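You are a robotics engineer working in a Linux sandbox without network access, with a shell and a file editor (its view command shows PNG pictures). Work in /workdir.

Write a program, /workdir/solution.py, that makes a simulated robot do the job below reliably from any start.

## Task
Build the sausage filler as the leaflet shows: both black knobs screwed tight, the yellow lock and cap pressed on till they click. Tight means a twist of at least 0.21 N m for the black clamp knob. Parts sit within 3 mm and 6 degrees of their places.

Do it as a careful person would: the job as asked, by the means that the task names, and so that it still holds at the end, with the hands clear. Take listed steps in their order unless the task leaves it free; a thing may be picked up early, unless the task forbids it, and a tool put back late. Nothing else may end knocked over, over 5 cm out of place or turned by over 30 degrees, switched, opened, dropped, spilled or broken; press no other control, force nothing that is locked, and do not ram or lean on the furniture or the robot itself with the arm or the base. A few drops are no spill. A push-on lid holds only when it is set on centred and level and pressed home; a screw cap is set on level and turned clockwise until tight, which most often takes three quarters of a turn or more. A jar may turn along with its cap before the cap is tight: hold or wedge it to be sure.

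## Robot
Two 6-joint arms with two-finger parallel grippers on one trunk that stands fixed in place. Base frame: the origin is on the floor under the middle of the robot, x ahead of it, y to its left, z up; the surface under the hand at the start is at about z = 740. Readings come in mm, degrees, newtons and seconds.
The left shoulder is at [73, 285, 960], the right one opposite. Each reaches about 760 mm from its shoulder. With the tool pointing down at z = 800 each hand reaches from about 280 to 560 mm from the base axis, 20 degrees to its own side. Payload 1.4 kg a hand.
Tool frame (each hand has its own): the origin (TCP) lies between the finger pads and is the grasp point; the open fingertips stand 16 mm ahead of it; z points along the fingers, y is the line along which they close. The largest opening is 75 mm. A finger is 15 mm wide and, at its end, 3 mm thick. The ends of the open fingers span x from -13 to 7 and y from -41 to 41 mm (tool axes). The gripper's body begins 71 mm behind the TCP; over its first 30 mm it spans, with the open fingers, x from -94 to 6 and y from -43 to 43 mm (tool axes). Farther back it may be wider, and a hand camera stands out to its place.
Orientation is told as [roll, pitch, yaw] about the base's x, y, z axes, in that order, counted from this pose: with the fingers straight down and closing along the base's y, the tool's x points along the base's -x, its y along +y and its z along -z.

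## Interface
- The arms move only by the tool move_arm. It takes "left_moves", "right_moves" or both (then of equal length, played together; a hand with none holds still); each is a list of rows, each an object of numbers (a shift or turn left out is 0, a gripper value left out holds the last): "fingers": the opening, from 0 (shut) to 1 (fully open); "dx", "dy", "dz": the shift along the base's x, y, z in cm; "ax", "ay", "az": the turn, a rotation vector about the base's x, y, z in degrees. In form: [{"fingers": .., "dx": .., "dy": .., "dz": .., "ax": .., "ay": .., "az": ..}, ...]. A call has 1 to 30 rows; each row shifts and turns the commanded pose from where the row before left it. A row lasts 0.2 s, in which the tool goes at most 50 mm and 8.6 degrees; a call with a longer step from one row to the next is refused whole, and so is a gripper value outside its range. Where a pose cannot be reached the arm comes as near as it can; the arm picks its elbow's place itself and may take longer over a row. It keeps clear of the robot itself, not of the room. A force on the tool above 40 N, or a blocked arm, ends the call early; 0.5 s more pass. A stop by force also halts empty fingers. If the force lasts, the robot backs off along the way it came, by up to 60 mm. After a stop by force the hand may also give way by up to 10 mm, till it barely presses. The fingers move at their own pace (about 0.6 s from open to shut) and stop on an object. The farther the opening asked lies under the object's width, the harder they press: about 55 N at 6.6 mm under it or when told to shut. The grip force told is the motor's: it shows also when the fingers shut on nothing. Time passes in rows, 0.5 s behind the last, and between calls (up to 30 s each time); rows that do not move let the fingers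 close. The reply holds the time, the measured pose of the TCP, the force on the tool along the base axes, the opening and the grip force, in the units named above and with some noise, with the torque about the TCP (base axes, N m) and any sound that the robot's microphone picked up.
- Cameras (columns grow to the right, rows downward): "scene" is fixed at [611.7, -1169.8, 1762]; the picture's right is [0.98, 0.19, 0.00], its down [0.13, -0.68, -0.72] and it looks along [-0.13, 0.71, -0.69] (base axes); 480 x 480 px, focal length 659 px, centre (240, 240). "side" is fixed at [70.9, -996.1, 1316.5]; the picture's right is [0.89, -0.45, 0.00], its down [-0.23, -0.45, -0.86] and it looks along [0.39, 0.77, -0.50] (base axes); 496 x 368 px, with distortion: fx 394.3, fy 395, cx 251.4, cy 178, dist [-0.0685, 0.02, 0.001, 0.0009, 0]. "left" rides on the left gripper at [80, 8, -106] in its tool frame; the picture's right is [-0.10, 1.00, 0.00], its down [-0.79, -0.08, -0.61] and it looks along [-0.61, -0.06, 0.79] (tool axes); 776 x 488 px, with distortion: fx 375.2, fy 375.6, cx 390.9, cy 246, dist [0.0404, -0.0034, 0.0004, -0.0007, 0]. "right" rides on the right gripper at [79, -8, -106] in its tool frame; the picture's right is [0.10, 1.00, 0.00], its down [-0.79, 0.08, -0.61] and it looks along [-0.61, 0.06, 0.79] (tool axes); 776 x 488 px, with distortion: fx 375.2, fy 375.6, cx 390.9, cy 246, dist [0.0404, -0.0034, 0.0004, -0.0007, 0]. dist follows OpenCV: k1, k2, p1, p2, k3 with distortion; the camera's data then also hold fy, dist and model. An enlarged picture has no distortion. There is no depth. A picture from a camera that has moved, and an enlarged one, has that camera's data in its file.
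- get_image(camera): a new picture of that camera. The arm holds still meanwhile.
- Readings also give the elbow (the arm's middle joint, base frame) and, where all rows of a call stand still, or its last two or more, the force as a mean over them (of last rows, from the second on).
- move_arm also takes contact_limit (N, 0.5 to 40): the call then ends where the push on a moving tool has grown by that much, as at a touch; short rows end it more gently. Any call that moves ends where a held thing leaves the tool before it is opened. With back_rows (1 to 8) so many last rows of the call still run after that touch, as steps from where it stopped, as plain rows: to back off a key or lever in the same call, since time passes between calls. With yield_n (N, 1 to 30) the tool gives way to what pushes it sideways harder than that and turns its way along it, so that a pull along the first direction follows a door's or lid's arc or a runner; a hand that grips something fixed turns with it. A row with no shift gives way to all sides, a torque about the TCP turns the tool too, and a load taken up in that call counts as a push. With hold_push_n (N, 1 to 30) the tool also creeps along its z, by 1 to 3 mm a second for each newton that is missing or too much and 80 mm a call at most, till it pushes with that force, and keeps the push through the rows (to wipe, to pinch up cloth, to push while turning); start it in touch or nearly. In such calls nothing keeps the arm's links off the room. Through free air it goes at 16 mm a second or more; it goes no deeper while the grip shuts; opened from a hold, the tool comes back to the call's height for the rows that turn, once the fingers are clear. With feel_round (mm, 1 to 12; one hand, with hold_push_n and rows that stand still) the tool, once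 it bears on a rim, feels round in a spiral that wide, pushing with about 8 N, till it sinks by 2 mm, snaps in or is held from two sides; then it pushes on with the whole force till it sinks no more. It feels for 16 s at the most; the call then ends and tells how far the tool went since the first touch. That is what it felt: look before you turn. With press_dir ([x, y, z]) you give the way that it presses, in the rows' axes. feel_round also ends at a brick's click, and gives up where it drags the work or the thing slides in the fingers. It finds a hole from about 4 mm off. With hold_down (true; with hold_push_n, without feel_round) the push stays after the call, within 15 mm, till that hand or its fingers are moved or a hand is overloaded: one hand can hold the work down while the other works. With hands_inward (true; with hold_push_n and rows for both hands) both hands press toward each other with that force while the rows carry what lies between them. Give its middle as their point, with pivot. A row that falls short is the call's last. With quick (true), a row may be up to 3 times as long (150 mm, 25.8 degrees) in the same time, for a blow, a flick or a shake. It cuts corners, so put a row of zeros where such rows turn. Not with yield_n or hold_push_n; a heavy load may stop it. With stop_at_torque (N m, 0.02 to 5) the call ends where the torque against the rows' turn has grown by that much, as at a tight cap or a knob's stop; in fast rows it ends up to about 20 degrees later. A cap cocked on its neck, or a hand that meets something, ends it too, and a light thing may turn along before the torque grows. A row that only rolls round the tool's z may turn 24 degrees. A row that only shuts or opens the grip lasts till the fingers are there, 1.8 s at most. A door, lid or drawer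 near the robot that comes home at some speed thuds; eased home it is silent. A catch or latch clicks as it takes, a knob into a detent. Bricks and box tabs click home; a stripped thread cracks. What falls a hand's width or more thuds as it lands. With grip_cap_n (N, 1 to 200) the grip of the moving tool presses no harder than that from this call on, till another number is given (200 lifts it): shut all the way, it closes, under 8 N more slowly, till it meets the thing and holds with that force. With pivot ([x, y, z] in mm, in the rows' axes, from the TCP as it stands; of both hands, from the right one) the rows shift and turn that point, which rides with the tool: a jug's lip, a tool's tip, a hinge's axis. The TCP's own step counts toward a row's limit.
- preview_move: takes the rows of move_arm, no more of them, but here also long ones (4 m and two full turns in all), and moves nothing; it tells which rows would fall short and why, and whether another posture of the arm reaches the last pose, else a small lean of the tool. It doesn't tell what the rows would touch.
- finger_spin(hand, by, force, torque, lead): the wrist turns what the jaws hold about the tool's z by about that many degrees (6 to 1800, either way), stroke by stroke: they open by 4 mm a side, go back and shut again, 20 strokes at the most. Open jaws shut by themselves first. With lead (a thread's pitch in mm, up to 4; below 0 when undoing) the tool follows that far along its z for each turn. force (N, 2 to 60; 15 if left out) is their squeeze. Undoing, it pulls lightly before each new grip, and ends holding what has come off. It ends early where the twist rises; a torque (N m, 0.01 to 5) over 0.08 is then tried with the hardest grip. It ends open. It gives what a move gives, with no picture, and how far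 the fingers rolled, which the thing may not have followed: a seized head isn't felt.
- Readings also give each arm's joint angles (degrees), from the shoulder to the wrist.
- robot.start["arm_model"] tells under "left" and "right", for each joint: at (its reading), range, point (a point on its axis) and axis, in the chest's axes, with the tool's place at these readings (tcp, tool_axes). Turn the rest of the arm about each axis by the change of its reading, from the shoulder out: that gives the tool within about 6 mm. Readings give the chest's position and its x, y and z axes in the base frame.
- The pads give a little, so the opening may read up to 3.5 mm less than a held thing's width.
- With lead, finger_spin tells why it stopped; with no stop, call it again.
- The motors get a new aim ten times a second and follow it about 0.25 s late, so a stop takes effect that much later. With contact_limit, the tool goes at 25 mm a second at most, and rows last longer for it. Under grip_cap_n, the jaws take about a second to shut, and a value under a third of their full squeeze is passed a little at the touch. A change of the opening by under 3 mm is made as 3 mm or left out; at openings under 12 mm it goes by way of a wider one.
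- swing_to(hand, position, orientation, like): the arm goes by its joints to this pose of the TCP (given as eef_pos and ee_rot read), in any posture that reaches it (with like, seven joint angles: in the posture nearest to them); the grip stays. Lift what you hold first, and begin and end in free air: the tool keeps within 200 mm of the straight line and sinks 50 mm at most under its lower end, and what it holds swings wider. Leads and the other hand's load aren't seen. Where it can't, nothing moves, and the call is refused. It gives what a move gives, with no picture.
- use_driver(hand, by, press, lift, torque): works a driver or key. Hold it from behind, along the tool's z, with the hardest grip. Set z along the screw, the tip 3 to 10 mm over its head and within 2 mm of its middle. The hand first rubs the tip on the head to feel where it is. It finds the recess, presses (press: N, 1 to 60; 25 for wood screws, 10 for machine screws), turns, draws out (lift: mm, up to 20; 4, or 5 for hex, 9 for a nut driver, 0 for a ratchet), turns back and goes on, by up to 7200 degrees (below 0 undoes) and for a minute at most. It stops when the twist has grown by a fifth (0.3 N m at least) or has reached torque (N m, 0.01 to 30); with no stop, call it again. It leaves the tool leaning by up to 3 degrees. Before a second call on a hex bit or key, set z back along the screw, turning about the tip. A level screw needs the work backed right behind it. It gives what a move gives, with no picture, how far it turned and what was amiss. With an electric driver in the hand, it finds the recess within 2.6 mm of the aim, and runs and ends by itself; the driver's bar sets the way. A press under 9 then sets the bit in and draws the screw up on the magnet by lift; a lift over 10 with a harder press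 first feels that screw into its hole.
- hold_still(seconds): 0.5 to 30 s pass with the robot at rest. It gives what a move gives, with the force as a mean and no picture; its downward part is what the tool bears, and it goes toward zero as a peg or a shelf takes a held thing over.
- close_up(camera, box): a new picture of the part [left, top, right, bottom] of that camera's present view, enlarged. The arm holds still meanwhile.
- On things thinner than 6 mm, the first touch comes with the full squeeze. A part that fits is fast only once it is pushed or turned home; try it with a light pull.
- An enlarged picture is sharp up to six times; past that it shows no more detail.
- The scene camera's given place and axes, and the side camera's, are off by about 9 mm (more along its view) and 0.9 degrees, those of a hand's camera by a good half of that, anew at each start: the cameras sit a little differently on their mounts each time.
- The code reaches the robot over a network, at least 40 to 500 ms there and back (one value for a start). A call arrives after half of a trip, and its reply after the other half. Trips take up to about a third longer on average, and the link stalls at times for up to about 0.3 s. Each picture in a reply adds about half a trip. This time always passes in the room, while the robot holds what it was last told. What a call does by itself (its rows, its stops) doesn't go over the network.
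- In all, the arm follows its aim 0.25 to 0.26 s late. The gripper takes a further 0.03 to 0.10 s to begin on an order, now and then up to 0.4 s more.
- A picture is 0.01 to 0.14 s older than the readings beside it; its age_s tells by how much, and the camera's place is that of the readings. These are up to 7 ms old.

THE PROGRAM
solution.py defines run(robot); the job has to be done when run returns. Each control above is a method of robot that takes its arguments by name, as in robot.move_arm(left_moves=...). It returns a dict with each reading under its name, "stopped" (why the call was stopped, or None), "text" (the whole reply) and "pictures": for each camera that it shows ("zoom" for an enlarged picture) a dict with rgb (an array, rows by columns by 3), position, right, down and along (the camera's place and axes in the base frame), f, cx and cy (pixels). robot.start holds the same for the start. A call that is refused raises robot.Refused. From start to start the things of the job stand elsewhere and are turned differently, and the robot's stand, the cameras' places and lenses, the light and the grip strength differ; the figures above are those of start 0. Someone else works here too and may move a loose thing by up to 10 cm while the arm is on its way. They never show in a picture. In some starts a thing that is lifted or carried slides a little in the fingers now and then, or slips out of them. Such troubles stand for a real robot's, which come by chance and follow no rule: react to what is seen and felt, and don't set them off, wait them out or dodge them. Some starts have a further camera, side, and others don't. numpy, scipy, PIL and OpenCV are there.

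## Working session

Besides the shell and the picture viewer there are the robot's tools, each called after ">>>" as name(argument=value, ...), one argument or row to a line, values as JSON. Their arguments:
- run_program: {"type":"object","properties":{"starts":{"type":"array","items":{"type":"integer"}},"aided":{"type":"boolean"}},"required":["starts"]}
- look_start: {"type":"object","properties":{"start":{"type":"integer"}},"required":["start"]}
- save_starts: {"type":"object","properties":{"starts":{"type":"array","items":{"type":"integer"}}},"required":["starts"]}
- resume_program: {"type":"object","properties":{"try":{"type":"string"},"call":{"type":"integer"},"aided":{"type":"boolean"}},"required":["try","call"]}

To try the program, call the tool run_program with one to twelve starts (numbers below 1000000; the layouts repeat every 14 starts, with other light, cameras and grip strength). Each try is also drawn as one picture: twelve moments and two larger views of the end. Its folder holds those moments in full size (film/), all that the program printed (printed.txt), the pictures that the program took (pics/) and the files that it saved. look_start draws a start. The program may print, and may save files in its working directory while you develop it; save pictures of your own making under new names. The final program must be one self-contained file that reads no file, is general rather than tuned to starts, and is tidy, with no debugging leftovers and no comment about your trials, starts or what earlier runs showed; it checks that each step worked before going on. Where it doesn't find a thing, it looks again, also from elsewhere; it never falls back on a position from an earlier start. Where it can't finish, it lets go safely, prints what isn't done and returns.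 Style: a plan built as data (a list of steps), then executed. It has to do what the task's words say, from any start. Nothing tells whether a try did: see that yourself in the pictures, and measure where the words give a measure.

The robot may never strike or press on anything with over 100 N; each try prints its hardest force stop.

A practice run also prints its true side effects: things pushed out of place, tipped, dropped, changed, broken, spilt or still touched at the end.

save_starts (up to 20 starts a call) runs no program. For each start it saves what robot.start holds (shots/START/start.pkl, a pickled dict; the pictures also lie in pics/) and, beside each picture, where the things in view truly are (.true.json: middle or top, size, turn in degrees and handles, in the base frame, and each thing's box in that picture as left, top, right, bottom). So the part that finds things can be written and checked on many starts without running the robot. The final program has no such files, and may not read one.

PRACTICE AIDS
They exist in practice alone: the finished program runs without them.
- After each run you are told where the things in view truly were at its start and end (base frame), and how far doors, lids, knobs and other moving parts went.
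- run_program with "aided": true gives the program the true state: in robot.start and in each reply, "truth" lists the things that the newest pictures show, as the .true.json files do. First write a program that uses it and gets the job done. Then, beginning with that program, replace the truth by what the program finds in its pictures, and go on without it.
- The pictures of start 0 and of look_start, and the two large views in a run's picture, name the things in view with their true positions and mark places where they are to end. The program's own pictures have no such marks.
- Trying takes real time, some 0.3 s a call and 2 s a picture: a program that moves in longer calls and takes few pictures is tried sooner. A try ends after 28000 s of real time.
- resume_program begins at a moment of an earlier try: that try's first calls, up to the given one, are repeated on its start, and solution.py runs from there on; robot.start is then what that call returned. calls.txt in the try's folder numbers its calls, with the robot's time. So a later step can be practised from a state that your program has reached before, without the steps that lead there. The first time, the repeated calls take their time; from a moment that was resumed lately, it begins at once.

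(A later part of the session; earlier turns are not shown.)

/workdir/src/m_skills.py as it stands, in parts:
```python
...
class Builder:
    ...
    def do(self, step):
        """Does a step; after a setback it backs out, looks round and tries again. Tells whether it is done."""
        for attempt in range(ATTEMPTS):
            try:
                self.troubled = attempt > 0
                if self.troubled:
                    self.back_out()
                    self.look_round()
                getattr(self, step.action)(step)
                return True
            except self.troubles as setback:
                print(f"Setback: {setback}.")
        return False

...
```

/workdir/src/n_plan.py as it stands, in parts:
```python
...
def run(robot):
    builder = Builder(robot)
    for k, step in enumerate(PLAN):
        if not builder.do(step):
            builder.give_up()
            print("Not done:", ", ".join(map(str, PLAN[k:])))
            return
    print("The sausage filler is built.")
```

```bash
cd /workdir && sed -n 1,400p src/l_planning.py
```

```text
# ---------------------------------------------------------------- keeping clear

LINK_RADIUS = 44.0
HAND_MARGINS = np.r_[np.tile(np.interp(FINGER_POINTS[:, 2], (-60, -5), (6, 1)), 2), np.full(len(HOUSING_POINTS), 7.0)]
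TABLE_MARGINS = np.r_[np.tile(np.interp(FINGER_POINTS[:, 2], (-50, 0), (4, -2.5)), 2), np.zeros(len(HOUSING_POINTS))]


def link_points(arm, joints):
    """Points on the axes of the upper arm, the forearm, the wrist and its motor."""
    places = carry(arm.root, chain(arm.side, joints)[1])
    shares = [np.linspace(0, 1, count + 1)[1:, None] for count in (8, 8, 3, 3)]
    links = [places[..., k:k + 1, :] * (1 - share) + places[..., k + 1:k + 2, :] * share for k, share in enumerate(shares)]
    return np.concatenate(links, -2)[..., 3:, :]


class Limb:
    """An arm and its load, standing still, as a thing to keep clear of."""

    def __init__(self, arm, rise=0.0):
        self.links = link_points(arm, arm.joints) + rise * UP
        bodies = [Body(HOUSING, arm.tool), *arm.hand()[:2], *filter(None, [arm.held])]
        self.bodies = [Body(body.shape, shift(z=rise) @ body.at) for body in bodies]

    def gaps(self, points):
        gaps = np.min([body.gaps(points, 105.0) for body in self.bodies], 0)
        near = ((points > self.links.min(0) - 120) & (points < self.links.max(0) + 120)).all(1)
        away = np.linalg.norm(points[near, None] - self.links, axis=2).min(1) - LINK_RADIUS
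        gaps[near] = np.minimum(gaps[near], away)
        return gaps - 28


def clearance(arm, joints, opening, obstacles, load=None):
    """How much room, beyond the least that it needs, the arm has in each of these postures."""
    joints = np.atleast_2d(joints)
    own = hand_skin(opening) if load is None else np.vstack([hand_skin(opening), load])
    tools, links = arm.tools(joints), link_points(arm, joints)
    points = np.concatenate([own @ tools[:, :3, :3].transpose(0, 2, 1) + tools[:, None, :3, 3], links], 1)
    rest = np.r_[np.zeros(len(own) - len(HAND_MARGINS)), np.full(links.shape[1], LINK_RADIUS + 5)]
    gaps = np.min([thing.gaps(points.reshape(-1, 3)) for thing in (Body(STAND, np.eye(4)), *obstacles)], 0)
    return np.minimum(gaps.reshape(len(joints), -1) - np.r_[HAND_MARGINS, rest],
                      points[..., 2] - TABLE - np.r_[TABLE_MARGINS, rest]).min(1)


def strain(arm, joints):
    """How awkward postures are for fine work; without end where they cannot be taken."""
    room, joints = headroom(joints), np.nan_to_num(joints)
    tools, places = chain(arm.side, joints)
    radius = np.linalg.norm((tools[..., :3, 3] - arm.shoulder)[..., :2], axis=-1)
    bend = np.maximum(joints[..., 2] - ELBOW_BEND, 1)
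    cost = (5 / np.maximum(room, 1) + ((joints[..., 4] - 90) / 45) ** 2 + (joints[..., 5] / 110) ** 2
            + (30 / bend) ** 4 + (radius / 520) ** 4 + (210 / np.maximum(radius, 1)) ** 4)
    clear = STAND.distance(places[..., 2:, :]).min(-1) > LINK_RADIUS + 12
    return np.where((room > 2.5) & (bend > 16) & clear, cost, np.inf)


def straight(start, goal):
    """Poses along the straight line between two."""
    move = between(start, goal)
    count = int(max(norm(move[:3]) / 6, norm(move[3:]) / 3)) + 2
    return np.array([nudged(start, share * move) for share in np.linspace(0, 1, count)])


def route(arm, goal, obstacles, margin=16.0):
    """Postures through which the arm gets to the goal with room to spare; None if there is no way."""
    load = None if arm.held is None else carry(arm.grip, arm.held.shape.skin[:350])
    ends = np.array([arm.joints, goal])
    end_tools, end_room = arm.tools(ends), clearance(arm, ends, arm.opening, obstacles, load)

    def passable(a, b):
        joints = np.linspace(a, b, int(np.abs(b - a).max() / 1.5) + 2)
        for some in (joints[::6], joints):
            away = np.linalg.norm(arm.tools(some)[:, None, :3, 3] - end_tools[:, :3, 3], axis=2)
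            need = np.minimum(margin, (end_room - 3 + 0.1 * away).min(1))
            if (clearance(arm, some, arm.opening, obstacles, load) < need).any():
                return False
        return True

    if passable(*ends):
        return list(ends)
    nodes = [*ends]
    for tool, joints in zip(end_tools, ends):
        for rise, back, tilt in itertools.product((45, 100, 170, 240), (0, 70, 150), (0, 14)):
            own = turn("z", -arm.side * joints[0])[:3, :3]
            nodes.append(arm.solve(nudged(tool, np.r_[own @ (-back, 0, rise), own @ (0, -tilt, 0)])))
        nodes += [arm.solve(nudged(tool, step)) for step in CHANCE.normal((0, 0, 50, 0, 0, 0), (55, 55, 45, 10, 10, 15), (30, 6))]
    for _ in range(40):
        swing = -arm.side * CHANCE.uniform(ends[:, 0].min() - 12, ends[:, 0].max() + 12)
        nodes.append(arm.posture(swing, *CHANCE.uniform((230, 0, 0, 880), (560, 45, 0, 1120))))
        nodes[-1][5] = CHANCE.uniform(*np.sort(ends[:, 5]))
    nodes = np.array(nodes[2:])[np.isfinite(strain(arm, np.array(nodes[2:])))]
    nodes = np.vstack([ends, nodes[clearance(arm, nodes, arm.opening, obstacles, load) > 0.6 * margin]])
    costs = np.linalg.norm((nodes[:, None] - nodes) * (1, 1, 0.8, 0.7, 0.7, 0.5), axis=2) + 15
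    checked = {(0, 1)}
    costs[0, 1] = costs[1, 0] = np.inf
    for _ in range(250):
        before, way = dijkstra(costs, indices=1, return_predecessors=True)[1], [0]
        while before[way[-1]] >= 0:
            way.append(before[way[-1]])
        if len(way) == 1:
            return None
        for a, b in zip(way, way[1:]):
            if (a, b) not in checked and not passable(nodes[a], nodes[b]):
                costs[a, b] = costs[b, a] = np.inf
                break
            checked.add((a, b))
        else:
            return list(nodes[way])
    return None


def framed(cameras, points):
    """The share of the points that a hand's camera, at each of these poses, has in its picture beside the shut fingers."""
    local = (points - cameras[:, None, :3, 3]) @ cameras[:, :3, :3]
    across, down = np.moveaxis(local[..., :2] / np.maximum(local[..., 2:], 1), -1, 0)
    return ((np.abs(across) < 0.95) & (np.abs(down) < 0.58) & (np.abs(across) > 0.8 * down + 0.15)).mean(1)


def watch_posts(watcher, arm, scene, spot, sink):
    """New postures, best first, from which the watcher's camera sees the arm's work at a spot and leaves it room."""
    choices = vantages(watcher, spot, (190, 560), (0, 65), 12000, ((-0.6, -0.35), (0.6, 0.25)))
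    cameras, work = watcher.tools(choices) @ watcher.mount, np.vstack([thing.skin for thing in (scene.base, *scene.built)])
    marks = [work[np.argsort(np.linalg.norm(work - spot, axis=1))[:400:10]]] + ([arm.held.skin[:40]] if arm.held else [])
    rays, own = cameras[:, :3, 3] - spot, unit((arm.tool @ arm.mount)[:2, 3] - spot[:2])
    away, novelty = np.linalg.norm(rays, axis=1), np.linalg.norm((cameras - watcher.tool @ watcher.mount)[:, :3, 3], axis=1)
    costs = (away / 250 + (rays[:, :2] @ own) ** 2 / (rays[:, :2] ** 2).sum(1) + ((rays[:, 2] / away - 0.55) / 0.3) ** 2
             + 0.15 * strain(watcher, choices) + 2 * np.exp(-(novelty / 90) ** 2)
             - 2 * framed(cameras, work[::len(work) // 60]) - 5 * framed(cameras, around(spot, np.array([35, 35, 20]))))
    limbs = [Limb(arm, rise) for rise in (-sink, 0, 30)]
    things = [scene.base, *scene.parts]
    posts = []
    for some in np.array_split(np.argsort(costs), len(costs) // 60 + 1):
        if len(posts) < 25 and len(some):
            for k in some[clearance(watcher, choices[some], 0, [*scene.obstacles(), *limbs]) > 22][:15]:
                hidden = [np.any([body.hides(spot + rays[k], points) for body in (*limbs[1].bodies, *things)], 0).mean()
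                          for points in marks]
                posts.append((costs[k] + 3 * sum(hidden), k))
    return [choices[k] for _, k in sorted(posts)]


# ---------------------------------------------------------------- choosing how to hold a part

HOVER = 40.0
HAND_CORNERS = np.array([(x, y, z, 1) for x, z, half in ((6, 16, 0), (-5, 16, 0), (-99, -66, 49), (83, -90, 22), (96, -107, 22))
                         for y in (-half, half)])


@dataclass
class Move:
    """How a part goes from one place to another: both poses are those on which the grip lies."""
    arm: Arm
    grip: Grip
    shape: Shape
    source: np.ndarray
    goal: np.ndarray
    cost: float


def freed(grip):
    """The fingers' gap that lets go of a part."""
    return min(grip.width + 12, grip.opening, WIDEST)


def hold_costs(arm, holds, poses, rise):
    """The strain of each of the tool's poses on a part for each of the part's poses, there and lifted."""
    tools = poses[None] @ np.array(holds)[:, None]
    above, costs = (tools[..., 2, :] @ HAND_CORNERS.T).min(-1) > TABLE - 3, np.full(tools.shape[:2], np.inf)
    costs[above] = sum(strain(arm, arm.solve(shift(z=z) @ tools[above])) for z in (0, rise)) / 2
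    return costs


def has_room(arm, tool, opening, rise, obstacles):
    """Whether the hand can come straight down to this pose."""
    joints = arm.solve(np.array([shift(z=z) @ tool for z in spaced(0, rise, 14)]))
    return all(clearance(arm, some, opening, obstacles).min() > 0 for some in (joints[:1], joints[1:]))


def hemmed_in(tool, opening, obstacles):
    """Whether the hand could not rise from this pose straight up into free air."""
    points = (carry(tool, hand_skin(opening)[::3]) + np.outer(range(60, 241, 30), UP)[:, None]).reshape(-1, 3)
    return min(thing.gaps(points).min() for thing in obstacles) < 8


def can_take(arm, grip, part, source, obstacles):
    """Whether the hand has room to come down on a part and to shut, and the part to turn square in it."""
    tool, others = source @ grip.approach, [thing for thing in obstacles if thing is not part]
    if not has_room(arm, tool, grip.opening, HOVER, [part, *others]) or not has_room(arm, tool, grip.width, 1, others):
        return False
    turned = carry(tool @ inverse(grip.tool), part.shape.skin)
    return grip.skew is None or all(thing.gaps(turned).min() > min(4, thing.gaps(part.skin).min() - 1) for thing in others)


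def takers(arms, part, obstacles):
    """The arms and grips that can take a part among the obstacles, easiest first, each with its cost."""
    grips, sources = part.kind.grips, part.at @ part.kind.symmetry
    options = [(arm, grip, grip.cost + costs) for arm in arms
               for grip, costs in zip(grips, hold_costs(arm, [grip.approach for grip in grips], sources, HOVER))]
    for arm, grip, costs in sorted(options, key=lambda option: option[2].min()):
        for k in np.argsort(costs)[:np.isfinite(costs).sum()]:
            if can_take(arm, grip, part, sources[k], obstacles):
                yield arm, grip, costs[k]
                break


def plan_move(arms, part, goal, rise, obstacles, later, rough=False, effort=400):
    """The easiest way for one arm to take a part among the obstacles and to set it down among the later ones."""
    kind = part.kind
    grips = [grip for grip in kind.grips if rough or not grip.rough]
    sources, goals = part.at @ kind.symmetry, goal @ kind.symmetry
    options = []
    for arm in arms:
        taking = hold_costs(arm, [grip.approach for grip in grips], sources, HOVER)
        setting = 1.5 * hold_costs(arm, [grip.tool for grip in grips], goals, rise)
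        options += [(grip.cost + a.min() + b.min(), arm, grip, a, b) for grip, a, b in zip(grips, taking, setting)]
    best, checks = None, itertools.count()

    def easiest(poses, costs, fits):
        return next(((poses[k], costs[k]) for k in np.argsort(costs)[:np.isfinite(costs).sum()]
                     if next(checks) < effort and fits(poses[k])), (None, np.inf))

    for least, arm, grip, taking, setting in sorted(options, key=lambda option: option[0]):
        if least >= (best.cost if best else np.inf):
            break
        source, first = easiest(sources, taking, lambda at: can_take(arm, grip, part, at, obstacles))
        if source is not None:
            first += 2 * hemmed_in(source @ grip.approach, grip.opening, obstacles)
            target, second = easiest(goals, setting, lambda at: all(
                has_room(arm, at @ grip.tool, gap, height, later) for gap, height in ((freed(grip), rise), (grip.width, 1))))
            if grip.cost + first + second < (best.cost if best else np.inf):
                best = Move(arm, grip, part.shape, source, target, grip.cost + first + second)
    return best


def in_the_way(move, rise, parts):
    """Those of the parts that leave no room for a move, and the cells of the table that it needs."""
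    arm, grip, taken = move.arm, move.grip, Body(move.shape, move.source)
    needed = [footprint(Body(shape, tool), 30) for tool in (move.source @ grip.approach, move.goal @ grip.tool)
              for shape in (HOUSING, BLADE)]
    return [part for part in parts if not can_take(arm, grip, taken, move.source, [part])
            or not has_room(arm, move.goal @ grip.tool, freed(grip), rise, [part])], np.any(needed, 0)


@dataclass
class Stage:
    """The filler as it stands before a step, the pose at which the step's part is let go, and the room over it."""
    filler: list
    seat: np.ndarray
    rise: float


def staged(step, base):
    before = itertools.takewhile(lambda other: other is not step, PLAN)
    built = [Body(other.kind.shape, base @ other.seat) for other in before if other.action == "fit_part"]
    return Stage([Body(BASE, base), *built], base @ shift(z=step.release) @ step.seat, step.entries[0] + 14)


def last_fitting(kind):
    return [step for step in PLAN if step.action == "fit_part" and step.kind is kind][-1]


class Padded:
    """A body with a margin round it."""

    def __init__(self, body, margin):
        self.body, self.margin = body, margin

    def gaps(self, points):
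        return self.body.gaps(points) - self.margin


def crowded(arms, scene, parts, base, margin):
    """Those of the parts that no hand could take when their turn comes, with the filler being built there."""
    fixed, found = scene.obstacles(scene.base, *scene.parts), []
    for part in parts:
        filler = [Padded(body, margin) for body in staged(last_fitting(part.kind), base).filler]
        if not any(takers(arms, part, [*fixed, *filler])) and any(takers(arms, part, fixed)):
            found.append(part)
    return found


def parking_places(scene, part, taken, stance, count=900):
    """Poses, with costs, at which a part in that stance would lie free on the table, outside the cells that are taken."""
    for body in scene.bodies(part):
        taken = taken | footprint(body, 8 + 0.15 * (body.skin[:, 2].max() - TABLE))
    room = np.minimum(scene.room, distance_map(~taken))
    spots = GROUND[(room > 30) & (GROUND[..., 0] > 240) & (GROUND[..., 0] < 660) & (np.abs(GROUND[..., 1]) < 600)]
    places = [shift(*spot) @ turn("z", CHANCE.uniform(0, 360)) @ stance for spot in CHANCE.permutation(spots)[:count]]
    places = [(on_map(room, carry(place, part.shape.skin[:200])).min(), place) for place in places]
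    return [((25 + 150 * part.toppled) / free, place) for free, place in places if free > 18][:250]


def some_turns(kind, at):
    return at @ kind.symmetry[::len(kind.symmetry) // 8 + 1]


def easiest_places(arms, part, obstacles, places, onward=None):
    """The part as it would lie at those of the places to which it is carried best.

    Where it is to go on from there, onward has for each arm the tool's poses on it, each with what it costs later.
    """
    def least(holds, place):
        return min(((hold_costs(arm, tools, some_turns(part.kind, place), HOVER).min(1) + costs).min()
                    for arm in arms if holds[arm] for tools, costs in [zip(*holds[arm])]), default=np.inf)

    now = {arm: [] for arm in arms}
    for arm, grip, cost in itertools.islice(takers(arms, part, obstacles), 60 if part.toppled else 24):
        now[arm].append((grip.tool, cost))
    places = [(cost + least(now, place) + norm((place - part.at)[:3, 3]) / 400, place) for cost, place in places]
    places = [(cost + (least(onward, place) if onward else 0), place) for cost, place in places if np.isfinite(cost)]
    return [Part(part.kind, place) for cost, place in sorted(places, key=lambda item: item[0])[:12] if np.isfinite(cost)]


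def seating_costs(arm, grips, seats, rise, obstacles):
    """How awkward it is to set a part on one of these seats with each grip, or after a change to the best one."""
    costs = [grip.cost + next((row[k] for k in np.argsort(row)[:4] if row[k] < 20
                               and has_room(arm, seats[k] @ grip.tool, freed(grip), rise, obstacles)), 20)
             for grip, row in zip(grips, hold_costs(arm, [grip.tool for grip in grips], seats, rise))]
    return np.minimum(costs, min(costs) + 8)


def plan_parking(arms, scene, part, taken, obstacles, stage):
    """A way to lay a part on a free spot from where it can be brought to its seat, or at least be taken again."""
    if part.toppled:
        return plan_righting(arms, scene, part, taken, obstacles)
    kind, later = part.kind, scene.obstacles(part)
    then = [*scene.obstacles(part, scene.base, *scene.built), *stage.filler]
    fine = [grip for grip in kind.grips if not grip.rough and grip.skew is None]
    seating = {arm: seating_costs(arm, fine, stage.seat @ kind.symmetry, stage.rise, then) for arm in arms}
    best = min(arms, key=lambda arm: seating[arm].min())

    @functools.cache
    def choices(handing_over):
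        places = parking_places(scene, part, taken | handing_over & (FROM_SHOULDERS.max(0) > 690), kind.lying)
        onward = {arm: [(grip.tool, cost) for grip, cost in zip(fine, seating[arm]) if arm is best or not handing_over]
                  for arm in arms}
        return easiest_places(arms, part, obstacles, places, onward)

    tests = [lambda parked: plan_move(arms, parked, stage.seat, stage.rise, then, then, effort=120),
             lambda parked: any(takers([best], parked, then)), lambda parked: any(takers(arms, parked, then))]
    moves = (test(parked) and plan_move(arms, part, parked.at, HOVER, obstacles, later, True)
             for test in tests for handing_over in (False, True) for parked in choices(handing_over))
    return next(filter(None, moves), None)


def plan_righting(arms, scene, part, taken, obstacles):
    """A way to turn a fallen part towards its own stance, or else to lay it where that can be done.

    A small part is let go as soon as it is sure to tip on by itself.
    """
    def moves(source, among, places, onward=None):
        return filter(None, (plan_move(arms, source, laid.at, HOVER, among, later, True)
                             for laid in easiest_places(arms, source, among, places, onward)))

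    kind, later, holds = part.kind, scene.obstacles(part), [grip.tool for grip in part.kind.grips]
    angles = (180, 100) if lean(part.at) > 135 else (kind.falls[0], 30 * kind.small)
    same, turned = (parking_places(scene, part, taken, kind.tipped(angle)) for angle in angles)
    move = next(moves(part, obstacles, turned), None)
    if move or not turned:
        return move
    goals = np.vstack([some_turns(kind, place) for _, place in turned[:80]])
    onward = {arm: [hold for hold in zip(holds, hold_costs(arm, holds, goals, HOVER).min(1)) if hold[1] < 20] for arm in arms}
    options = list(itertools.islice(moves(part, obstacles, same, onward), 4))
    return next((move for move in options if any(moves(Part(kind, move.goal), later, turned))), options[0] if options else None)


# ---------------------------------------------------------------- choosing how to press and to turn

def press_poses(top, tilts=(8, 14, 20, 27, 35)):
    """The poses at which the shut fingertips stand on a point."""
    return np.array([pinch(top, heading, tilt, 0.3) for heading in range(0, 360, 10) for tilt in tilts])


def press_costs(arm, tools):
    """The strain of pressing down from these poses; it grows with the load on the soft wrist."""
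    joints = arm.solve(tools)
    bend = np.linalg.norm(arm.give(np.nan_to_num(joints), -UP, (0, 0, 16))[..., 3:], axis=-1)
    return strain(arm, joints) + strain(arm, arm.solve(shift(z=15) @ tools)) / 2 + (bend / 0.2) ** 2


def plan_press(arms, top, obstacles, gap=0):
    """The arm and the tool's pose for pressing down on a point, or on both sides of it."""
    tools = press_poses(top)
    options = [(cost, arm, tool) for arm in arms for cost, tool in zip(press_costs(arm, tools), tools) if np.isfinite(cost)]
    for _, arm, tool in sorted(options, key=lambda option: option[0]):
        if has_room(arm, tool, gap, 15, obstacles):
            return arm, tool
    raise Setback("no hand has the room to press")


def plan_strokes(arms, seat, obstacles):
    """The arm and the tool's poses, 5 degrees apart, for a long and easy clockwise stroke on a knob."""
    options = []
    for arm, grip in itertools.product(arms, [grip for grip in KNOB.grips if not grip.rough]):
        outward = shift(*seat[:3, 3]) @ turn("z", bearing(seat[:3, 3] - arm.shoulder))
        tools = np.array([outward @ turn("z", angle) @ grip.tool for angle in range(100, -101, -5)])
        joints = arm.solve(tools)
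        costs = np.where(headroom(joints) > 5, strain(arm, joints), np.inf)
        costs[clearance(arm, np.nan_to_num(joints), grip.opening, obstacles) < 1] = np.inf
        options += [(costs[first:last].max() + grip.cost + 60 / (last - first - 3), arm, tools[first:last])
```

```bash
cd /workdir && for r in 047 048 049 051; do for d in runs/${r}_*; do echo "== $(basename $d): $(grep -v '^calls\|Warning\|^  ' $d/printed.txt | cut -c1-70 | sed 's/Setback: //; s/The sausage filler is built./BUILT/' | tr '\n' '|' | cut -c1-400)"; done; done
```

```text
== 047_start42: CRASH IndexError('list index out of range')|
== 047_start45: 
== 047_start50: stands True|stands True|
== 047_start53: CRASH IndexError('list index out of range')|
== 048_start57: 60 the black knob is not where it was.|
== 048_start58: 222 the barrel is not where it was.|1026 the hand wheel does not go in.|1257 the hand wheel does not go in.|1492 the hand wheel does not go in.|1726 the hand wheel does not go in.|1953 the hand wheel does not go in.|2178 the hand wheel does not go in.|FAILED fit part (hand wheel)|
== 048_start59: 
== 048_start60: 308 the blue ring has slipped from the fingers.|
== 048_start61: 699 the washer is not to be seen.|852 the washer is not to be seen.|1004 the washer is not to be seen.|1160 the washer is not to be seen.|1314 the washer is not to be seen.|1464 the washer is not to be seen.|FAILED fit part (washer)|
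== 048_start62: 190 the left hand was stopped on its way.|599 the washer cannot be moved.|631 the washer cannot be moved.|659 the washer cannot be moved.|685 the washer cannot be moved.|713 the washer cannot be moved.|739 the washer cannot be moved.|FAILED fit part (washer)|
== 048_start63: 343 the piston is not where it was laid.|
== 048_start65: 1059 the hand wheel has slipped from the fingers.|
== 048_start66: 463 the red bridge has slipped from the fingers.|525 the red bridge cannot be made out over the base.|
== 048_start67: 
== 048_start68: 478 the red bridge has slipped from the fingers.|
== 048_start69: 
== 049_start70: BUILT|
== 049_start71: BUILT|
== 049_start72: the base is not where it was.|the black knob cannot be made out over the base.|BUILT|
== 049_start73: BUILT|
== 049_start74: the black knob is not where it was.|BUILT|
== 049_start75: the blue ring does not sit well.|the washer has slipped from the fingers.|the washer is not where it was.|the washer is not where it was.|the washer is not where it was.|the washer is not where it was.|the washer is not where it was.|the washer is not where it was.|Not done: fit part (washer), fit part (black knob), tighten (black kno|
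== 049_start76: the piston is not to be seen on its seat.|the red bridge has slipped from the fingers.|the hand wheel has slipped from the fingers.|the piston is not to be seen.|the piston is not to be seen.|the piston is not to be seen.|Not done: fit part (piston), fit part (red bridge), fit part (washer),|
== 049_start77: the fingers missed the barrel.|the barrel is not where it was.|the right hand cannot reach there.|the right hand cannot reach there.|the right hand cannot reach there.|the right hand cannot reach there.|Not done: fit part (barrel), fit part (piston), fit part (red bridge),|
== 049_start78: BUILT|
== 049_start79: the yellow cap is not where it was.|BUILT|
== 049_start80: BUILT|
== 049_start81: the black knob has slipped from the fingers.|the black knob is not to be seen.|the black knob is not to be seen.|the black knob does not sit well.|the black knob does not sit well.|the black knob does not sit well.|Not done: fit part (black knob), tighten (black knob), fit part (hand |
== 051_start82: BUILT|
== 051_start83: the blue ring has slipped from the fingers.|the piston has slipped from the fingers.|the piston cannot be moved.|the piston cannot be moved.|the piston cannot be moved.|the piston cannot be moved.|the piston cannot be moved.|the piston cannot be moved.|the piston cannot be moved.|Not done: fit part (piston), fit part (red bridge), fit part (washer),|
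== 051_start84: BUILT|
== 051_start85: BUILT|
== 051_start86: BUILT|
== 051_start87: BUILT|
== 051_start88: the barrel is not where it was.|BUILT|
== 051_start89: the fingers missed the rod.|the washer is not where it was.|the washer is not where it was.|the washer cannot be moved.|the washer is not where it was.|the washer is not to be seen on its seat.|the fingers missed the washer.|the fingers missed the washer.|the fingers missed the washer.|the washer cannot be moved.|Not done: fit part (washer), fit part (black knob), tighten (black kno|
== 051_start90: the base is not where it was.|the base is not where it was.|BUILT|
== 051_start91: BUILT|
== 051_start92: BUILT|
== 051_start93: BUILT|
```

```bash
cd /workdir && cat src/i_rig.py; sed -n 400,582p src/l_planning.py
```

```text
# ---------------------------------------------------------------- the robot's controls

class Rig:
    """The robot with both arms, driven by joint paths."""

    def __init__(self, robot):
        self.robot = robot
        self.arms = [Arm(name, robot.start) for name in ("left", "right")]
        self.clicked = False

    def other(self, arm):
        return self.arms[arm is self.arms[0]]

    def call(self, control, moving, **arguments):
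        """Runs a control and takes in its readings. Tells whether it ran to its end."""
        reply = getattr(self.robot, control)(**arguments)
        ended = not reply["stopped"] and not re.search("commanded pose is now|out of reach", reply["text"])
        for arm in self.arms:
            arm.read(reply, arm in moving and not ended)
        self.clicked |= bool(re.search("heard:.*(click|snap)", reply["text"]))
        for arm in moving:
            if arm.held and "left the tool" in reply["text"]:
                raise Setback(f"the {arm.held.kind.name} has slipped from the fingers")
        return ended

    def regain(self, arm):
        """Sets the arm's aim anew: it drifts near the joints' limits, and after a stop it is known only roughly."""
        told = chain(arm.side, arm.aim)[0] @ FINGERS_DOWN
        with contextlib.suppress(self.robot.Refused):
            arm.astray = not self.call("swing_to", [arm], hand=arm.name, position=told[:3, 3].tolist(),
                                       orientation=Rotation.from_matrix(told[:3, :3]).as_euler("xyz", degrees=True).tolist(),
                                       like=np.insert(arm.aim, 2, 0).tolist())

    def send(self, aims, rest=0, **options):
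        """Leads arms through their aims together and lets them rest for some rows."""
        rows = {arm: arm.rows(path) for arm, path in aims.items()}
        count = max(map(len, rows.values())) + rest
        for arm, path in aims.items():
            rows[arm] += [{}] * (count - len(rows[arm]))
            arm.aim = path[-1]
        return all(self.call("move_arm", aims, **{arm.name + "_moves": rows[arm][k:k + 30] for arm in aims}, **options)
                   for k in range(0, count, 30))

    def follow(self, paths, pace=35.0, rest=3, free=True, force=(0, 0, 0), **options):
        """Leads arms along joint paths; free tells that they touch nothing."""
        spread = paced([arm.side for arm in paths], list(paths.values()), pace)
        ended = self.send({arm: arm.aims(path, force) for arm, path in zip(paths, spread)}, rest, **options)
        for arm in paths:
            if free and not arm.astray:
                arm.learn()
        return ended

    def swing(self, goals, rest=3):
        """Leads arms together straight to these joint angles."""
        return self.follow({arm: np.linspace(arm.joints, goal, 40) for arm, goal in goals.items()}, rest=rest)

    def fingers(self, arm, gap, **options):
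        row = {"fingers": float(np.clip(gap / WIDEST, 0, 1))}
        return self.call("move_arm", [arm], **{arm.name + "_moves": [row]}, **options)

    def picture(self, arm, points=None):
        """A picture of the hand's camera, enlarged as far as it still holds these points."""
        zoom = 1.0
        if points is not None:
            local = carry(inverse(arm.tool @ arm.mount), points)
            focal, centre, size = arm.lens
            pixels = (local[:, :2] / np.maximum(local[:, 2:], 20) * focal + centre).clip(0, size)
            zoom = min(5.0, (size / (np.ptp(pixels, axis=0) + 30)).min())
        if zoom < 1.25:
            picture = self.robot.get_image(camera=arm.name)["pictures"][arm.name]
        else:
            half = size / zoom / 2
            middle = ((pixels.min(0) + pixels.max(0)) / 2).clip(half, size - half)
            picture = self.robot.close_up(camera=arm.name, box=np.r_[middle - half, middle + half].tolist())["pictures"]["zoom"]
        arm.locate(camera_pose(picture) @ inverse(arm.told_mount))
        return picture

    def look(self, arm, points=None):
        picture = self.picture(arm, points)
        return arm.view(picture)
        options += [(costs[first:last].max() + grip.cost + 60 / (last - first - 3), arm, tools[first:last])
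                    for first, last in itertools.combinations(range(len(tools) + 1), 2) if last - first > 8]
    cost, arm, tools = min(options, key=lambda option: option[0])
    if np.isinf(cost):
        raise Setback("no hand can turn the knob")
    return arm, tools


# ---------------------------------------------------------------- choosing where the base goes

PLATE = np.vstack([np.c_[spaced(-95, 95, 12), np.full(17, y)] for y in (-70, -5, 60)]
                  + [np.c_[np.full(12, x), spaced(-70, 60, 12)] for x in (-95, 95)])
SWAY = 95.0


def placed(states, points):
    """Points of the base on the table for states (x, y, yaw) of the base."""
    return np.asarray(points, float) @ turns(2, states[..., 2])[..., :2, :2].swapaxes(-1, -2) + states[..., None, :2]


def state_pose(states):
    poses = np.zeros(states.shape[:-1] + (4, 4))
    poses[..., :3, :3], poses[..., :2, 3], poses[..., 2:, 3] = turns(2, states[..., 2]), states[..., :2], (TABLE, 1)
    return poses


def drawn(states, rods, pulls, steps=12):
    """The states that the base passes when one of its rods is drawn straight across the table."""
    passed = []
    for _ in range(steps):
        lever = rods[:, None] * ROD_X * turns(2, states[:, 2])[:, :2, 0]
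        across = lever[:, ::-1] * (-1, 1)
        spin = (across * pulls).sum(1) / steps / (SWAY ** 2 + ROD_X ** 2)
        states = states + np.c_[pulls / steps - spin[:, None] * across, np.degrees(spin)]
        passed.append(states)
    return np.array(passed)


@dataclass
class Need:
    """Ways to do an awkward step: the tool's poses on the base, low and lifted, the fingers' gaps and the costs."""
    tools: np.ndarray
    gaps: np.ndarray
    costs: np.ndarray
    filler: list


def bench_needs():
    needs = []
    for step in PLAN:
        if step.action == "press":
            stage, top = staged(last_fitting(step.kind), np.eye(4)), carry(step.seat, (0, 0, step.kind.shape.high[2] + 2))
            ways = [(tool, 0, 15, 0) for tool in press_poses(top, (14,))]
        elif step.kind in (NOZZLE, LOCK, BRIDGE):
            stage = staged(step, np.eye(4))
            ways = [(stage.seat @ spin @ grip.tool, freed(grip), stage.rise, grip.cost)
                    for grip in step.kind.grips for spin in step.kind.symmetry if not grip.rough and grip.skew is None]
        else:
            continue
        ways = [([tool, shift(z=rise) @ tool], gap, cost) for tool, gap, rise, cost in ways
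                if all((body.distance(carry(tool, hand_skin(gap))) > HAND_MARGINS).all() for body in stage.filler)]
        needs.append(Need(*map(np.array, zip(*ways[::len(ways) // 20 + 1])), stage.filler))
    return needs


def unmet(arms, needs, base, obstacles, margin):
    """How many of the needs find no hand that has room for them with the base at this pose."""
    def met(need):
        things = [*(Padded(thing, margin) for thing in (Body(STAND, np.eye(4)), *obstacles)),
                  *(Body(body.shape, base @ body.at) for body in need.filler)]
        return any(np.isfinite(strain(arm, joints)).all() and clearance(arm, joints, gap, things).min() > 0
                   for arm in arms for joints, gap in zip(arm.solve(base @ need.tools), need.gaps))

    return sum(not met(need) for need in needs)


def bench_costs(arms, needs, states):
    """How awkward the work is with the base in these states."""
    cells, back = np.unique(np.round(states / (8, 8, 4)) * (8, 8, 4), axis=0, return_inverse=True)
    costs = np.full((len(needs), len(cells)), 20.0)
    for arm, (cost, need) in itertools.product(arms, zip(costs, needs)):
        near = np.flatnonzero(np.linalg.norm(cells[:, :2] - arm.shoulder[:2], axis=1) < 540)
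        for some in np.array_split(near, len(near) // 200 + 1):
            joints = arm.solve(state_pose(cells[some])[:, None, None] @ need.tools)
            awkward = strain(arm, joints) + np.maximum(9 - headroom(joints), 0)
            cost[some] = np.minimum(cost[some], (awkward.mean(2) + need.costs).min(1))
    return costs.sum(0)[back.ravel()] + (np.maximum(340 - states[:, 0], 0) / 20) ** 2


def carrying_costs(arms, parts):
    """Gives a function that tells, for a pose of the base, how awkward it is to bring the parts to their seats."""
    grips = {part: [grip for grip in part.kind.grips if not grip.rough] for part in parts}
    taking = {(arm, part): hold_costs(arm, [grip.approach for grip in grips[part]], part.at @ part.kind.symmetry, HOVER).min(1)
              + [grip.cost for grip in grips[part]] for arm in arms for part in parts}

    def cost(part, base):
        stage, holds = staged(last_fitting(part.kind), base), [grip.tool for grip in grips[part]]
        seats = stage.seat @ part.kind.symmetry[::len(part.kind.symmetry) // 12 + 1]
        ways = [(taking[arm, part], 1.5 * hold_costs(arm, holds, seats, stage.rise).min(1)) for arm in arms]
        too_long_to_hand_over = part.kind is BRIDGE and min(a.min() + b.min() for a, b in ways) > 20
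        return min(*((a + b).min() for a, b in ways), 7 + part.shape.reach / 8 + 20 * too_long_to_hand_over)

    return lambda base: sum(cost(part, base) for part in parts) / 2


@dataclass
class Draw:
    """One pull on a rod: the poses that the base passes, where it is to end up, and the parts and cells in its way."""
    rod: int
    poses: np.ndarray
    goal: np.ndarray
    in_the_way: list
    swept: np.ndarray


def plan_draws(arms, scene, needs, most, count=2400):
    """The first pulls of the best ways to draw the base to a better place in one or at most two pulls, best first."""
    start, fixed = np.r_[scene.base.at[:2, 3], bearing(scene.base.at[:, 0])], scene.obstacles(scene.base, *scene.parts)
    rooms = [scene.room, *(distance_map(~footprint(part, 0)) for part in scene.loose)]
    spare = np.array([min(14, on_map(room, placed(start, PLATE)).min() - 2) for room in rooms])
    stuck = crowded(arms, scene, scene.loose, scene.base.at, 0)
    hard = np.array([True, *(part in stuck for part in scene.loose)])

    carrying = carrying_costs(arms, scene.loose)

    def flaws(base, margin):
        return 20 * (unmet(arms, needs, base, fixed, margin) + len(crowded(arms, scene, stuck, base, margin)))

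    def rate(ways):
        states, costs, stages = np.tile(start, (len(ways), 1)), np.zeros(len(ways)), []
        for rods, pulls in zip(ways[:, :, 0].T, ways[:, :, 1:].swapaxes(0, 1)):
            hitch, length = states[:, :2] + rods[:, None] * ROD_X * turns(2, states[:, 2])[:, :2, 0], np.hypot(*pulls.T)
            radii = np.linalg.norm(np.array([hitch, hitch + pulls]) - [[[arm.shoulder[:2]]] for arm in arms], axis=3)
            fine = (np.abs(radii - 500) < 180).all(1).any(0) & (np.abs(length - 150) < 130) & ((hitch + pulls)[:, 0] > 300)
            costs += np.where(length > 0, np.where(fine, 3 + length / 200, np.inf), 0)
            stages.append(drawn(states, rods, pulls))
            states = stages[-1][-1]
        passed = np.vstack(stages)
        plates = placed(passed[1::2], PLATE)
        gaps = np.array([on_map(room, plates).min((0, 2)) for room in rooms])
        touched = gaps < spare[:, None]
        fine = np.isfinite(costs) & ~touched[hard].any(0)
        costs += touched.sum(0) + (np.maximum(2 * spare[0] + 4 - gaps[0], 0) / 12) ** 2
        costs[fine] += bench_costs(arms, needs, states[fine])
        order = np.flatnonzero(fine)[np.argsort(costs[fine])]
        firsts = np.unique(np.c_[ways[order, 0, 0], np.round(states[order] / (25, 25, 12))], axis=0, return_index=True)[1]
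        return order[np.sort(firsts)], costs, passed, touched[1:]

    ways = np.dstack([CHANCE.choice((-1, 1), (count, 2)), CHANCE.normal((-50, 0), 80, (count, 2, 2))])
    ways[::most, 1, 1:] = 0
    for spread in (30, 15, 8):
        best = ways[rate(ways)[0][:120]]
        ways = np.vstack([best, *(best + CHANCE.normal(0, (0, spread, spread), best.shape) * (best != 0) for _ in range(12))])
    order, costs, passed, touched = rate(ways)
    idle = bench_costs(arms, needs, start[None])[0] + carrying(scene.base.at) + flaws(scene.base.at, 0)
    queue = sorted((costs[k] + carrying(state_pose(passed[-1, k])), False, k) for k in order[:70])
    while queue and queue[0][0] < idle:
        cost, checked, k = heapq.heappop(queue)
        goal = state_pose(passed[-1, k])
        if not checked:
            heapq.heappush(queue, (cost + flaws(goal, 10), True, k))
            continue
        swept = np.zeros(CELLS[::-1], np.uint8)
        for plate in (placed(start, PLATE), *placed(passed[:, k], PLATE)):
            cv2.fillConvexPoly(swept, cv2.convexHull(np.rint((plate - CORNER) / CELL).astype(np.int32)), 1)
        yield Draw(ways[k, 0, 0], state_pose(np.vstack([start, passed[2:12:3, k]])), goal,
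                   list(itertools.compress(scene.loose, touched[:, k])), morph(swept, cv2.MORPH_DILATE, 15))


def plan_hitch(arms, draw, obstacles):
    """The arm and the tool's poses for a draw: before the rod, on it, at the pull's end, and clear again."""
    options = []
    rods = [carry(at, (draw.rod * ROD_X, 0, 0)) for at in draw.poses]
    for arm, skew, tilt, height in itertools.product(arms, range(-60, 61, 15), (56, 64), (85, 100, 115)):
        tools = [hand_at(rod + height * UP, bearing(rod - arm.shoulder) + skew, tilt) @ shift(z=6) for rod in rods]
        away = [shift(*-55 * tool[:2, 2] / norm(tool[:2, 2])) @ tool for tool in (tools[0], tools[-1])]
        tools = np.array([away[0], *tools, away[1]])
        options.append((strain(arm, arm.solve(tools)).mean() + (height - 85) / 40, arm, tools))
    for cost, arm, tools in sorted(options, key=lambda option: option[0]):
        checks = zip(arm.solve(tools), [draw.poses[0], *draw.poses, draw.poses[-1]])
        if np.isfinite(cost) and all(clearance(arm, joints, 30, [*obstacles, Body(BASE, at)])[0] > 0 for joints, at in checks):
            return arm, tools
    return None
```

```bash
cd /workdir && for f in $(grep -l "slipped from" runs/0[34]*/log.txt); do echo "== $f"; grep -B3 "!!!! .*slipped from" $f | cut -c1-260; done | head -120; cat dev/traces.py | head -60
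```

```text
== runs/043_start35/log.txt
 383  793.6       sight_held right 6 -> True sup 0.89/123 open 43.8 err [ 1.7 -1.9  0.4] tilt 0.4
 383  793.6     =take -> True opening 43.8
 384  797.3     ! move_arm {} stopped in row 6 (right hand): the held thing left the tool; the commanded pose is now the measured one
 384  797.3  !!!! Setback: the red bridge has slipped from the fingers. call < <genexpr> < send < follow < follow < drive < travel < bring < fit_part < do
== runs/043_start39/log.txt
 322  688.5    glide right [ 437.  -240.9  929.9] 6 -> True miss [ 1.3  1.5  1.1 -0.  -0.1  0.1] F [-0.  1.  2.]
 322  688.5    settle right [ 437.  -240.9  929.9] [0. 0. 0.] 2.20 3 -> None miss [ 1.3  1.5  1.1 -0.  -0.1  0.1] F [-0.  1.  2.]
 324  694.2    ! move_arm {} heard: thud / stopped in row 17 (right hand): the held thing left the tool; the commanded pose is now the measured one
 324  694.2  !!!! Setback: the piston has slipped from the fingers. call < <genexpr> < send < follow < follow < rise < grasp < fit_part < do
--
 396  858.2         glide right [ 419.6 -461.2  771.1] 6 -> True miss [ 0.9 -1.2  0.1 -0.2 -0.1 -0.2] F [-5.  4.  3.]
 396  858.2         settle right [ 419.6 -461.2  771.1] [0. 0. 0.] 2.20 3 -> None miss [ 0.9 -1.2  0.1 -0.2 -0.1 -0.2] F [-5.  4.  3.]
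 398  862.5         ! move_arm {} stopped in row 9 (right hand): the held thing left the tool; the commanded pose is now the measured one
 398  862.5  !!!! Setback: the red bridge has slipped from the fingers. call < <genexpr> < send < follow < follow < rise < grasp < take < park < uncover < fetch < bring < fit_part < do
== runs/046_start52/log.txt
 389  762.0       sight_held left 6 -> True sup 0.70/30 open 12.2 err [0.6 3.7 7.6] tilt 5.9
 389  762.0     =take -> True opening 12.2
 390  765.0     ! move_arm {} stopped in row 6 (left hand): the held thing left the tool; the commanded pose is now the measured one
 390  765.0  !!!! Setback: the piston has slipped from the fingers. call < <genexpr> < send < follow < follow < drive < travel < bring < fit_part < do
== runs/048_start60/log.txt
 306  633.5       glide left [408.2 440.4 767.6] 6 -> True miss [-0.3  1.7  0.6  0.2 -0.1  0.1] F [-1. -0.  3.]
 306  633.5       settle left [408.2 440.4 767.6] [0. 0. 0.] 2.20 3 -> None miss [-0.3  1.7  0.6  0.2 -0.1  0.1] F [-1. -0.  3.]
 308  637.0       ! move_arm {} stopped in row 8 (left hand): the held thing left the tool; the commanded pose is now the measured one
 308  637.0  !!!! Setback: the blue ring has slipped from the fingers. call < <genexpr> < send < follow < follow < rise < grasp < take < fetch < bring < fit_part < do
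== runs/048_start65/log.txt
1058 2366.3       sight_held right 6 -> True sup 0.91/220 open 20.7 err [-0.2 -4.7  3.6] tilt 1.2
1058 2366.3     =take -> True opening 20.7
1059 2370.7     ! move_arm {} stopped in row 8 (right hand): the held thing left the tool; the commanded pose is now the measured one
1059 2370.7  !!!! Setback: the hand wheel has slipped from the fingers. call < <genexpr> < send < follow < follow < drive < travel < bring < fit_part < do
== runs/048_start66/log.txt
 462 1024.7       sight_held right 6 -> True sup 0.86/142 open 43.8 err [2.6 1.  1.5] tilt 0.9
 462 1024.7     =take -> True opening 43.8
 463 1028.1     ! move_arm {} stopped in row 5 (right hand): the held thing left the tool; the commanded pose is now the measured one
 463 1028.1  !!!! Setback: the red bridge has slipped from the fingers. call < <genexpr> < send < follow < follow < drive < travel < bring < fit_part < do
== runs/048_start68/log.txt
 473 1072.3       glide right [ 561.4 -387.8  773.4] 6 -> True miss [ 0.1  1.9  3.3 -0.2 -0.2  0.3] F [2. 0. 2.]
 476 1077.5       settle right [ 561.4 -387.8  773.4] [0. 0. 0.] 2.20 3 -> None miss [ 2.8  0.   1.3 -0.3 -0.8 -0.1] F [ 2. -1. -4.]
 478 1081.8       ! move_arm {} stopped in row 6 (right hand): the held thing left the tool; the commanded pose is now the measured one
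 478 1081.8  !!!! Setback: the red bridge has slipped from the fingers. call < <genexpr> < send < follow < follow < rise < grasp < take < fetch < bring < fit_part < do
for n in ('do','survey','fetch','park','lay_down','insert','fit_part','press','tighten','place_base','back_out'): trace(n)
trace('drive', lambda s, arm, *a: state(arm), True)
trace('glide', moved, True)
trace('settle', moved, True)
trace('take', lambda s, part, move: 'opening %.1f' % move.arm.opening)
trace('sight', lambda s, arm, part, *a: shown('sight') + ' ' + tell(s, part), True)
trace('sight_held', lambda s, arm, *a: shown('held') + ' open %.1f ' % arm.opening + tell(s, arm.held).split(' on base')[0] + ' tilt %.1f' % lean(arm.held.at), True)
def shown4(tag):
    views, bodies, others, r = LAST['fit']
    ims = [cv2.resize(drawn_on(v, bodies, others), (776, 488)) for v in views]; ims += [ims[0] * 0] * (4 - len(ims))
    cv2.imwrite('ov/%04d_%s.jpg' % (SPY[0].n, tag), np.vstack([np.hstack(ims[:2]), np.hstack(ims[2:])]))
    return 'sup ' + ' '.join('%.2f/%d' % x for x in r)
trace('compare', lambda s, arm, part, *a: shown4('cmp') + ' ' + rel(s, part), True)
trace('let_go', None, True)
trace('engage', lambda s, arm, seat, *a: 'offset %s' % s.offset(arm.held, seat))
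trace('lower', lambda s, arm, seat, *a: 'offset %s' % s.offset(arm.held, seat))
trace('sight_work', lambda s, arm, *a: shown('work') + ' ' + base_err(s), True)
trace('wring', lambda s, arm, *a: 'Tz %.2f' % arm.torque[2], True)
trace('pull', lambda s, *a: base_err(s))
trace('overlook', lambda s, *a: base_err(s), True)
def scene_report(s, *a):
    S = s.scene
    return base_err(s) + ' at %s yaw %.0f lacks %s' % (S.base.at[:2, 3], bearing(S.base.at[:, 0]), [k.name for k in KINDS if S.lacks(k)])
trace('look_round', scene_report)
trace('watch', lambda s, *a: brief(s.watcher), True)
_follow = Rig.follow
def follow(self, paths, pace=35.0, *a, **k):
    r = _follow(self, paths, pace, *a, **k)
    for arm, p in paths.items():
        if pace == 2 and len(p) == 2: log('dip', 'miss', between(arm.tool, arm.tools(p[-1])), 'dq', (arm.joints - p[0]).round(2).tolist(), 'F', arm.force.round())
    return r
Rig.follow = follow
trace('sidle', lambda s, arm, seat, *a: 'offset %s' % s.offset(arm.held, seat))
trace('stir', lambda s, arm, seat: 'offset %s F %s' % (s.offset(arm.held, seat), arm.force.round()), True)
trace('nudge'); trace('square_up')
trace('sight_square', lambda s, arm, part, *a: shown('square') + ' yaw %.1f true %s' % (bearing(part.at[:, 0]) % 90, true_of('piston')['yaw'] % 90), True)
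def hue_report(s, arm, part, *a):
    out = []
    for v in LAST['fit'][0]:
        mask = hue_mask(v, part.kind.hue); skin = part.skin[:300]; others = [*arm.hand(), *s.scene.bodies()]
        px = v.project(skin[v.sees(skin, others)])[0].astype(int)
        out.append('%.2f/%d' % (mask[px[:, 1], px[:, 0]].mean() if len(px) else 0, len(px)))
    return 'hue ' + ' '.join(out)
trace('inspect', hue_report, True)
for n in ('clear_bench', 'left_at_work', 'bring', 'uncover', 'grasp'): trace(n)

# ---- cases for offline work
OLDLOG = globals().get('OLDLOG')
def nums(s): return np.array(re.findall(r'-?\d+\.?\d*', s), float)
def truth_of(self, name, part):
    if OLDLOG is None:
        b = true_base(); t = part is not None and true_of(NAMES[part.kind.name], part.middle)
        return dict(base=b if b is not None and len(b) else None, abs=np.array(t['centre']) if t else None, tilt=t.get('tilt') if t else None, yaw=t['yaw'] if t else None)
    l = [l for l in OLDLOG.get(SPY[0].n, []) if re.match(r'\s*\d+\s+[\d.]+\s+=?%s ' % name, l) and ('->' in l or 'base err' in l)]
    out = dict(base=None, abs=None, tilt=None, yaw=None)
    if not l: return out
    l = l[-1]; m = re.search(r'base (?:err )?\[([^\]]*)\]', l)
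    if m and name != 'sight':
        e = nums(m[1]); e = e[[0, 1, 2, 5]] if len(e) == 6 else e; at = self.scene.base.at
        out['base'] = shift(*(at[:3, 3] - e[:3])) @ turn('z', bearing(at[:, 0]) - e[3])
```

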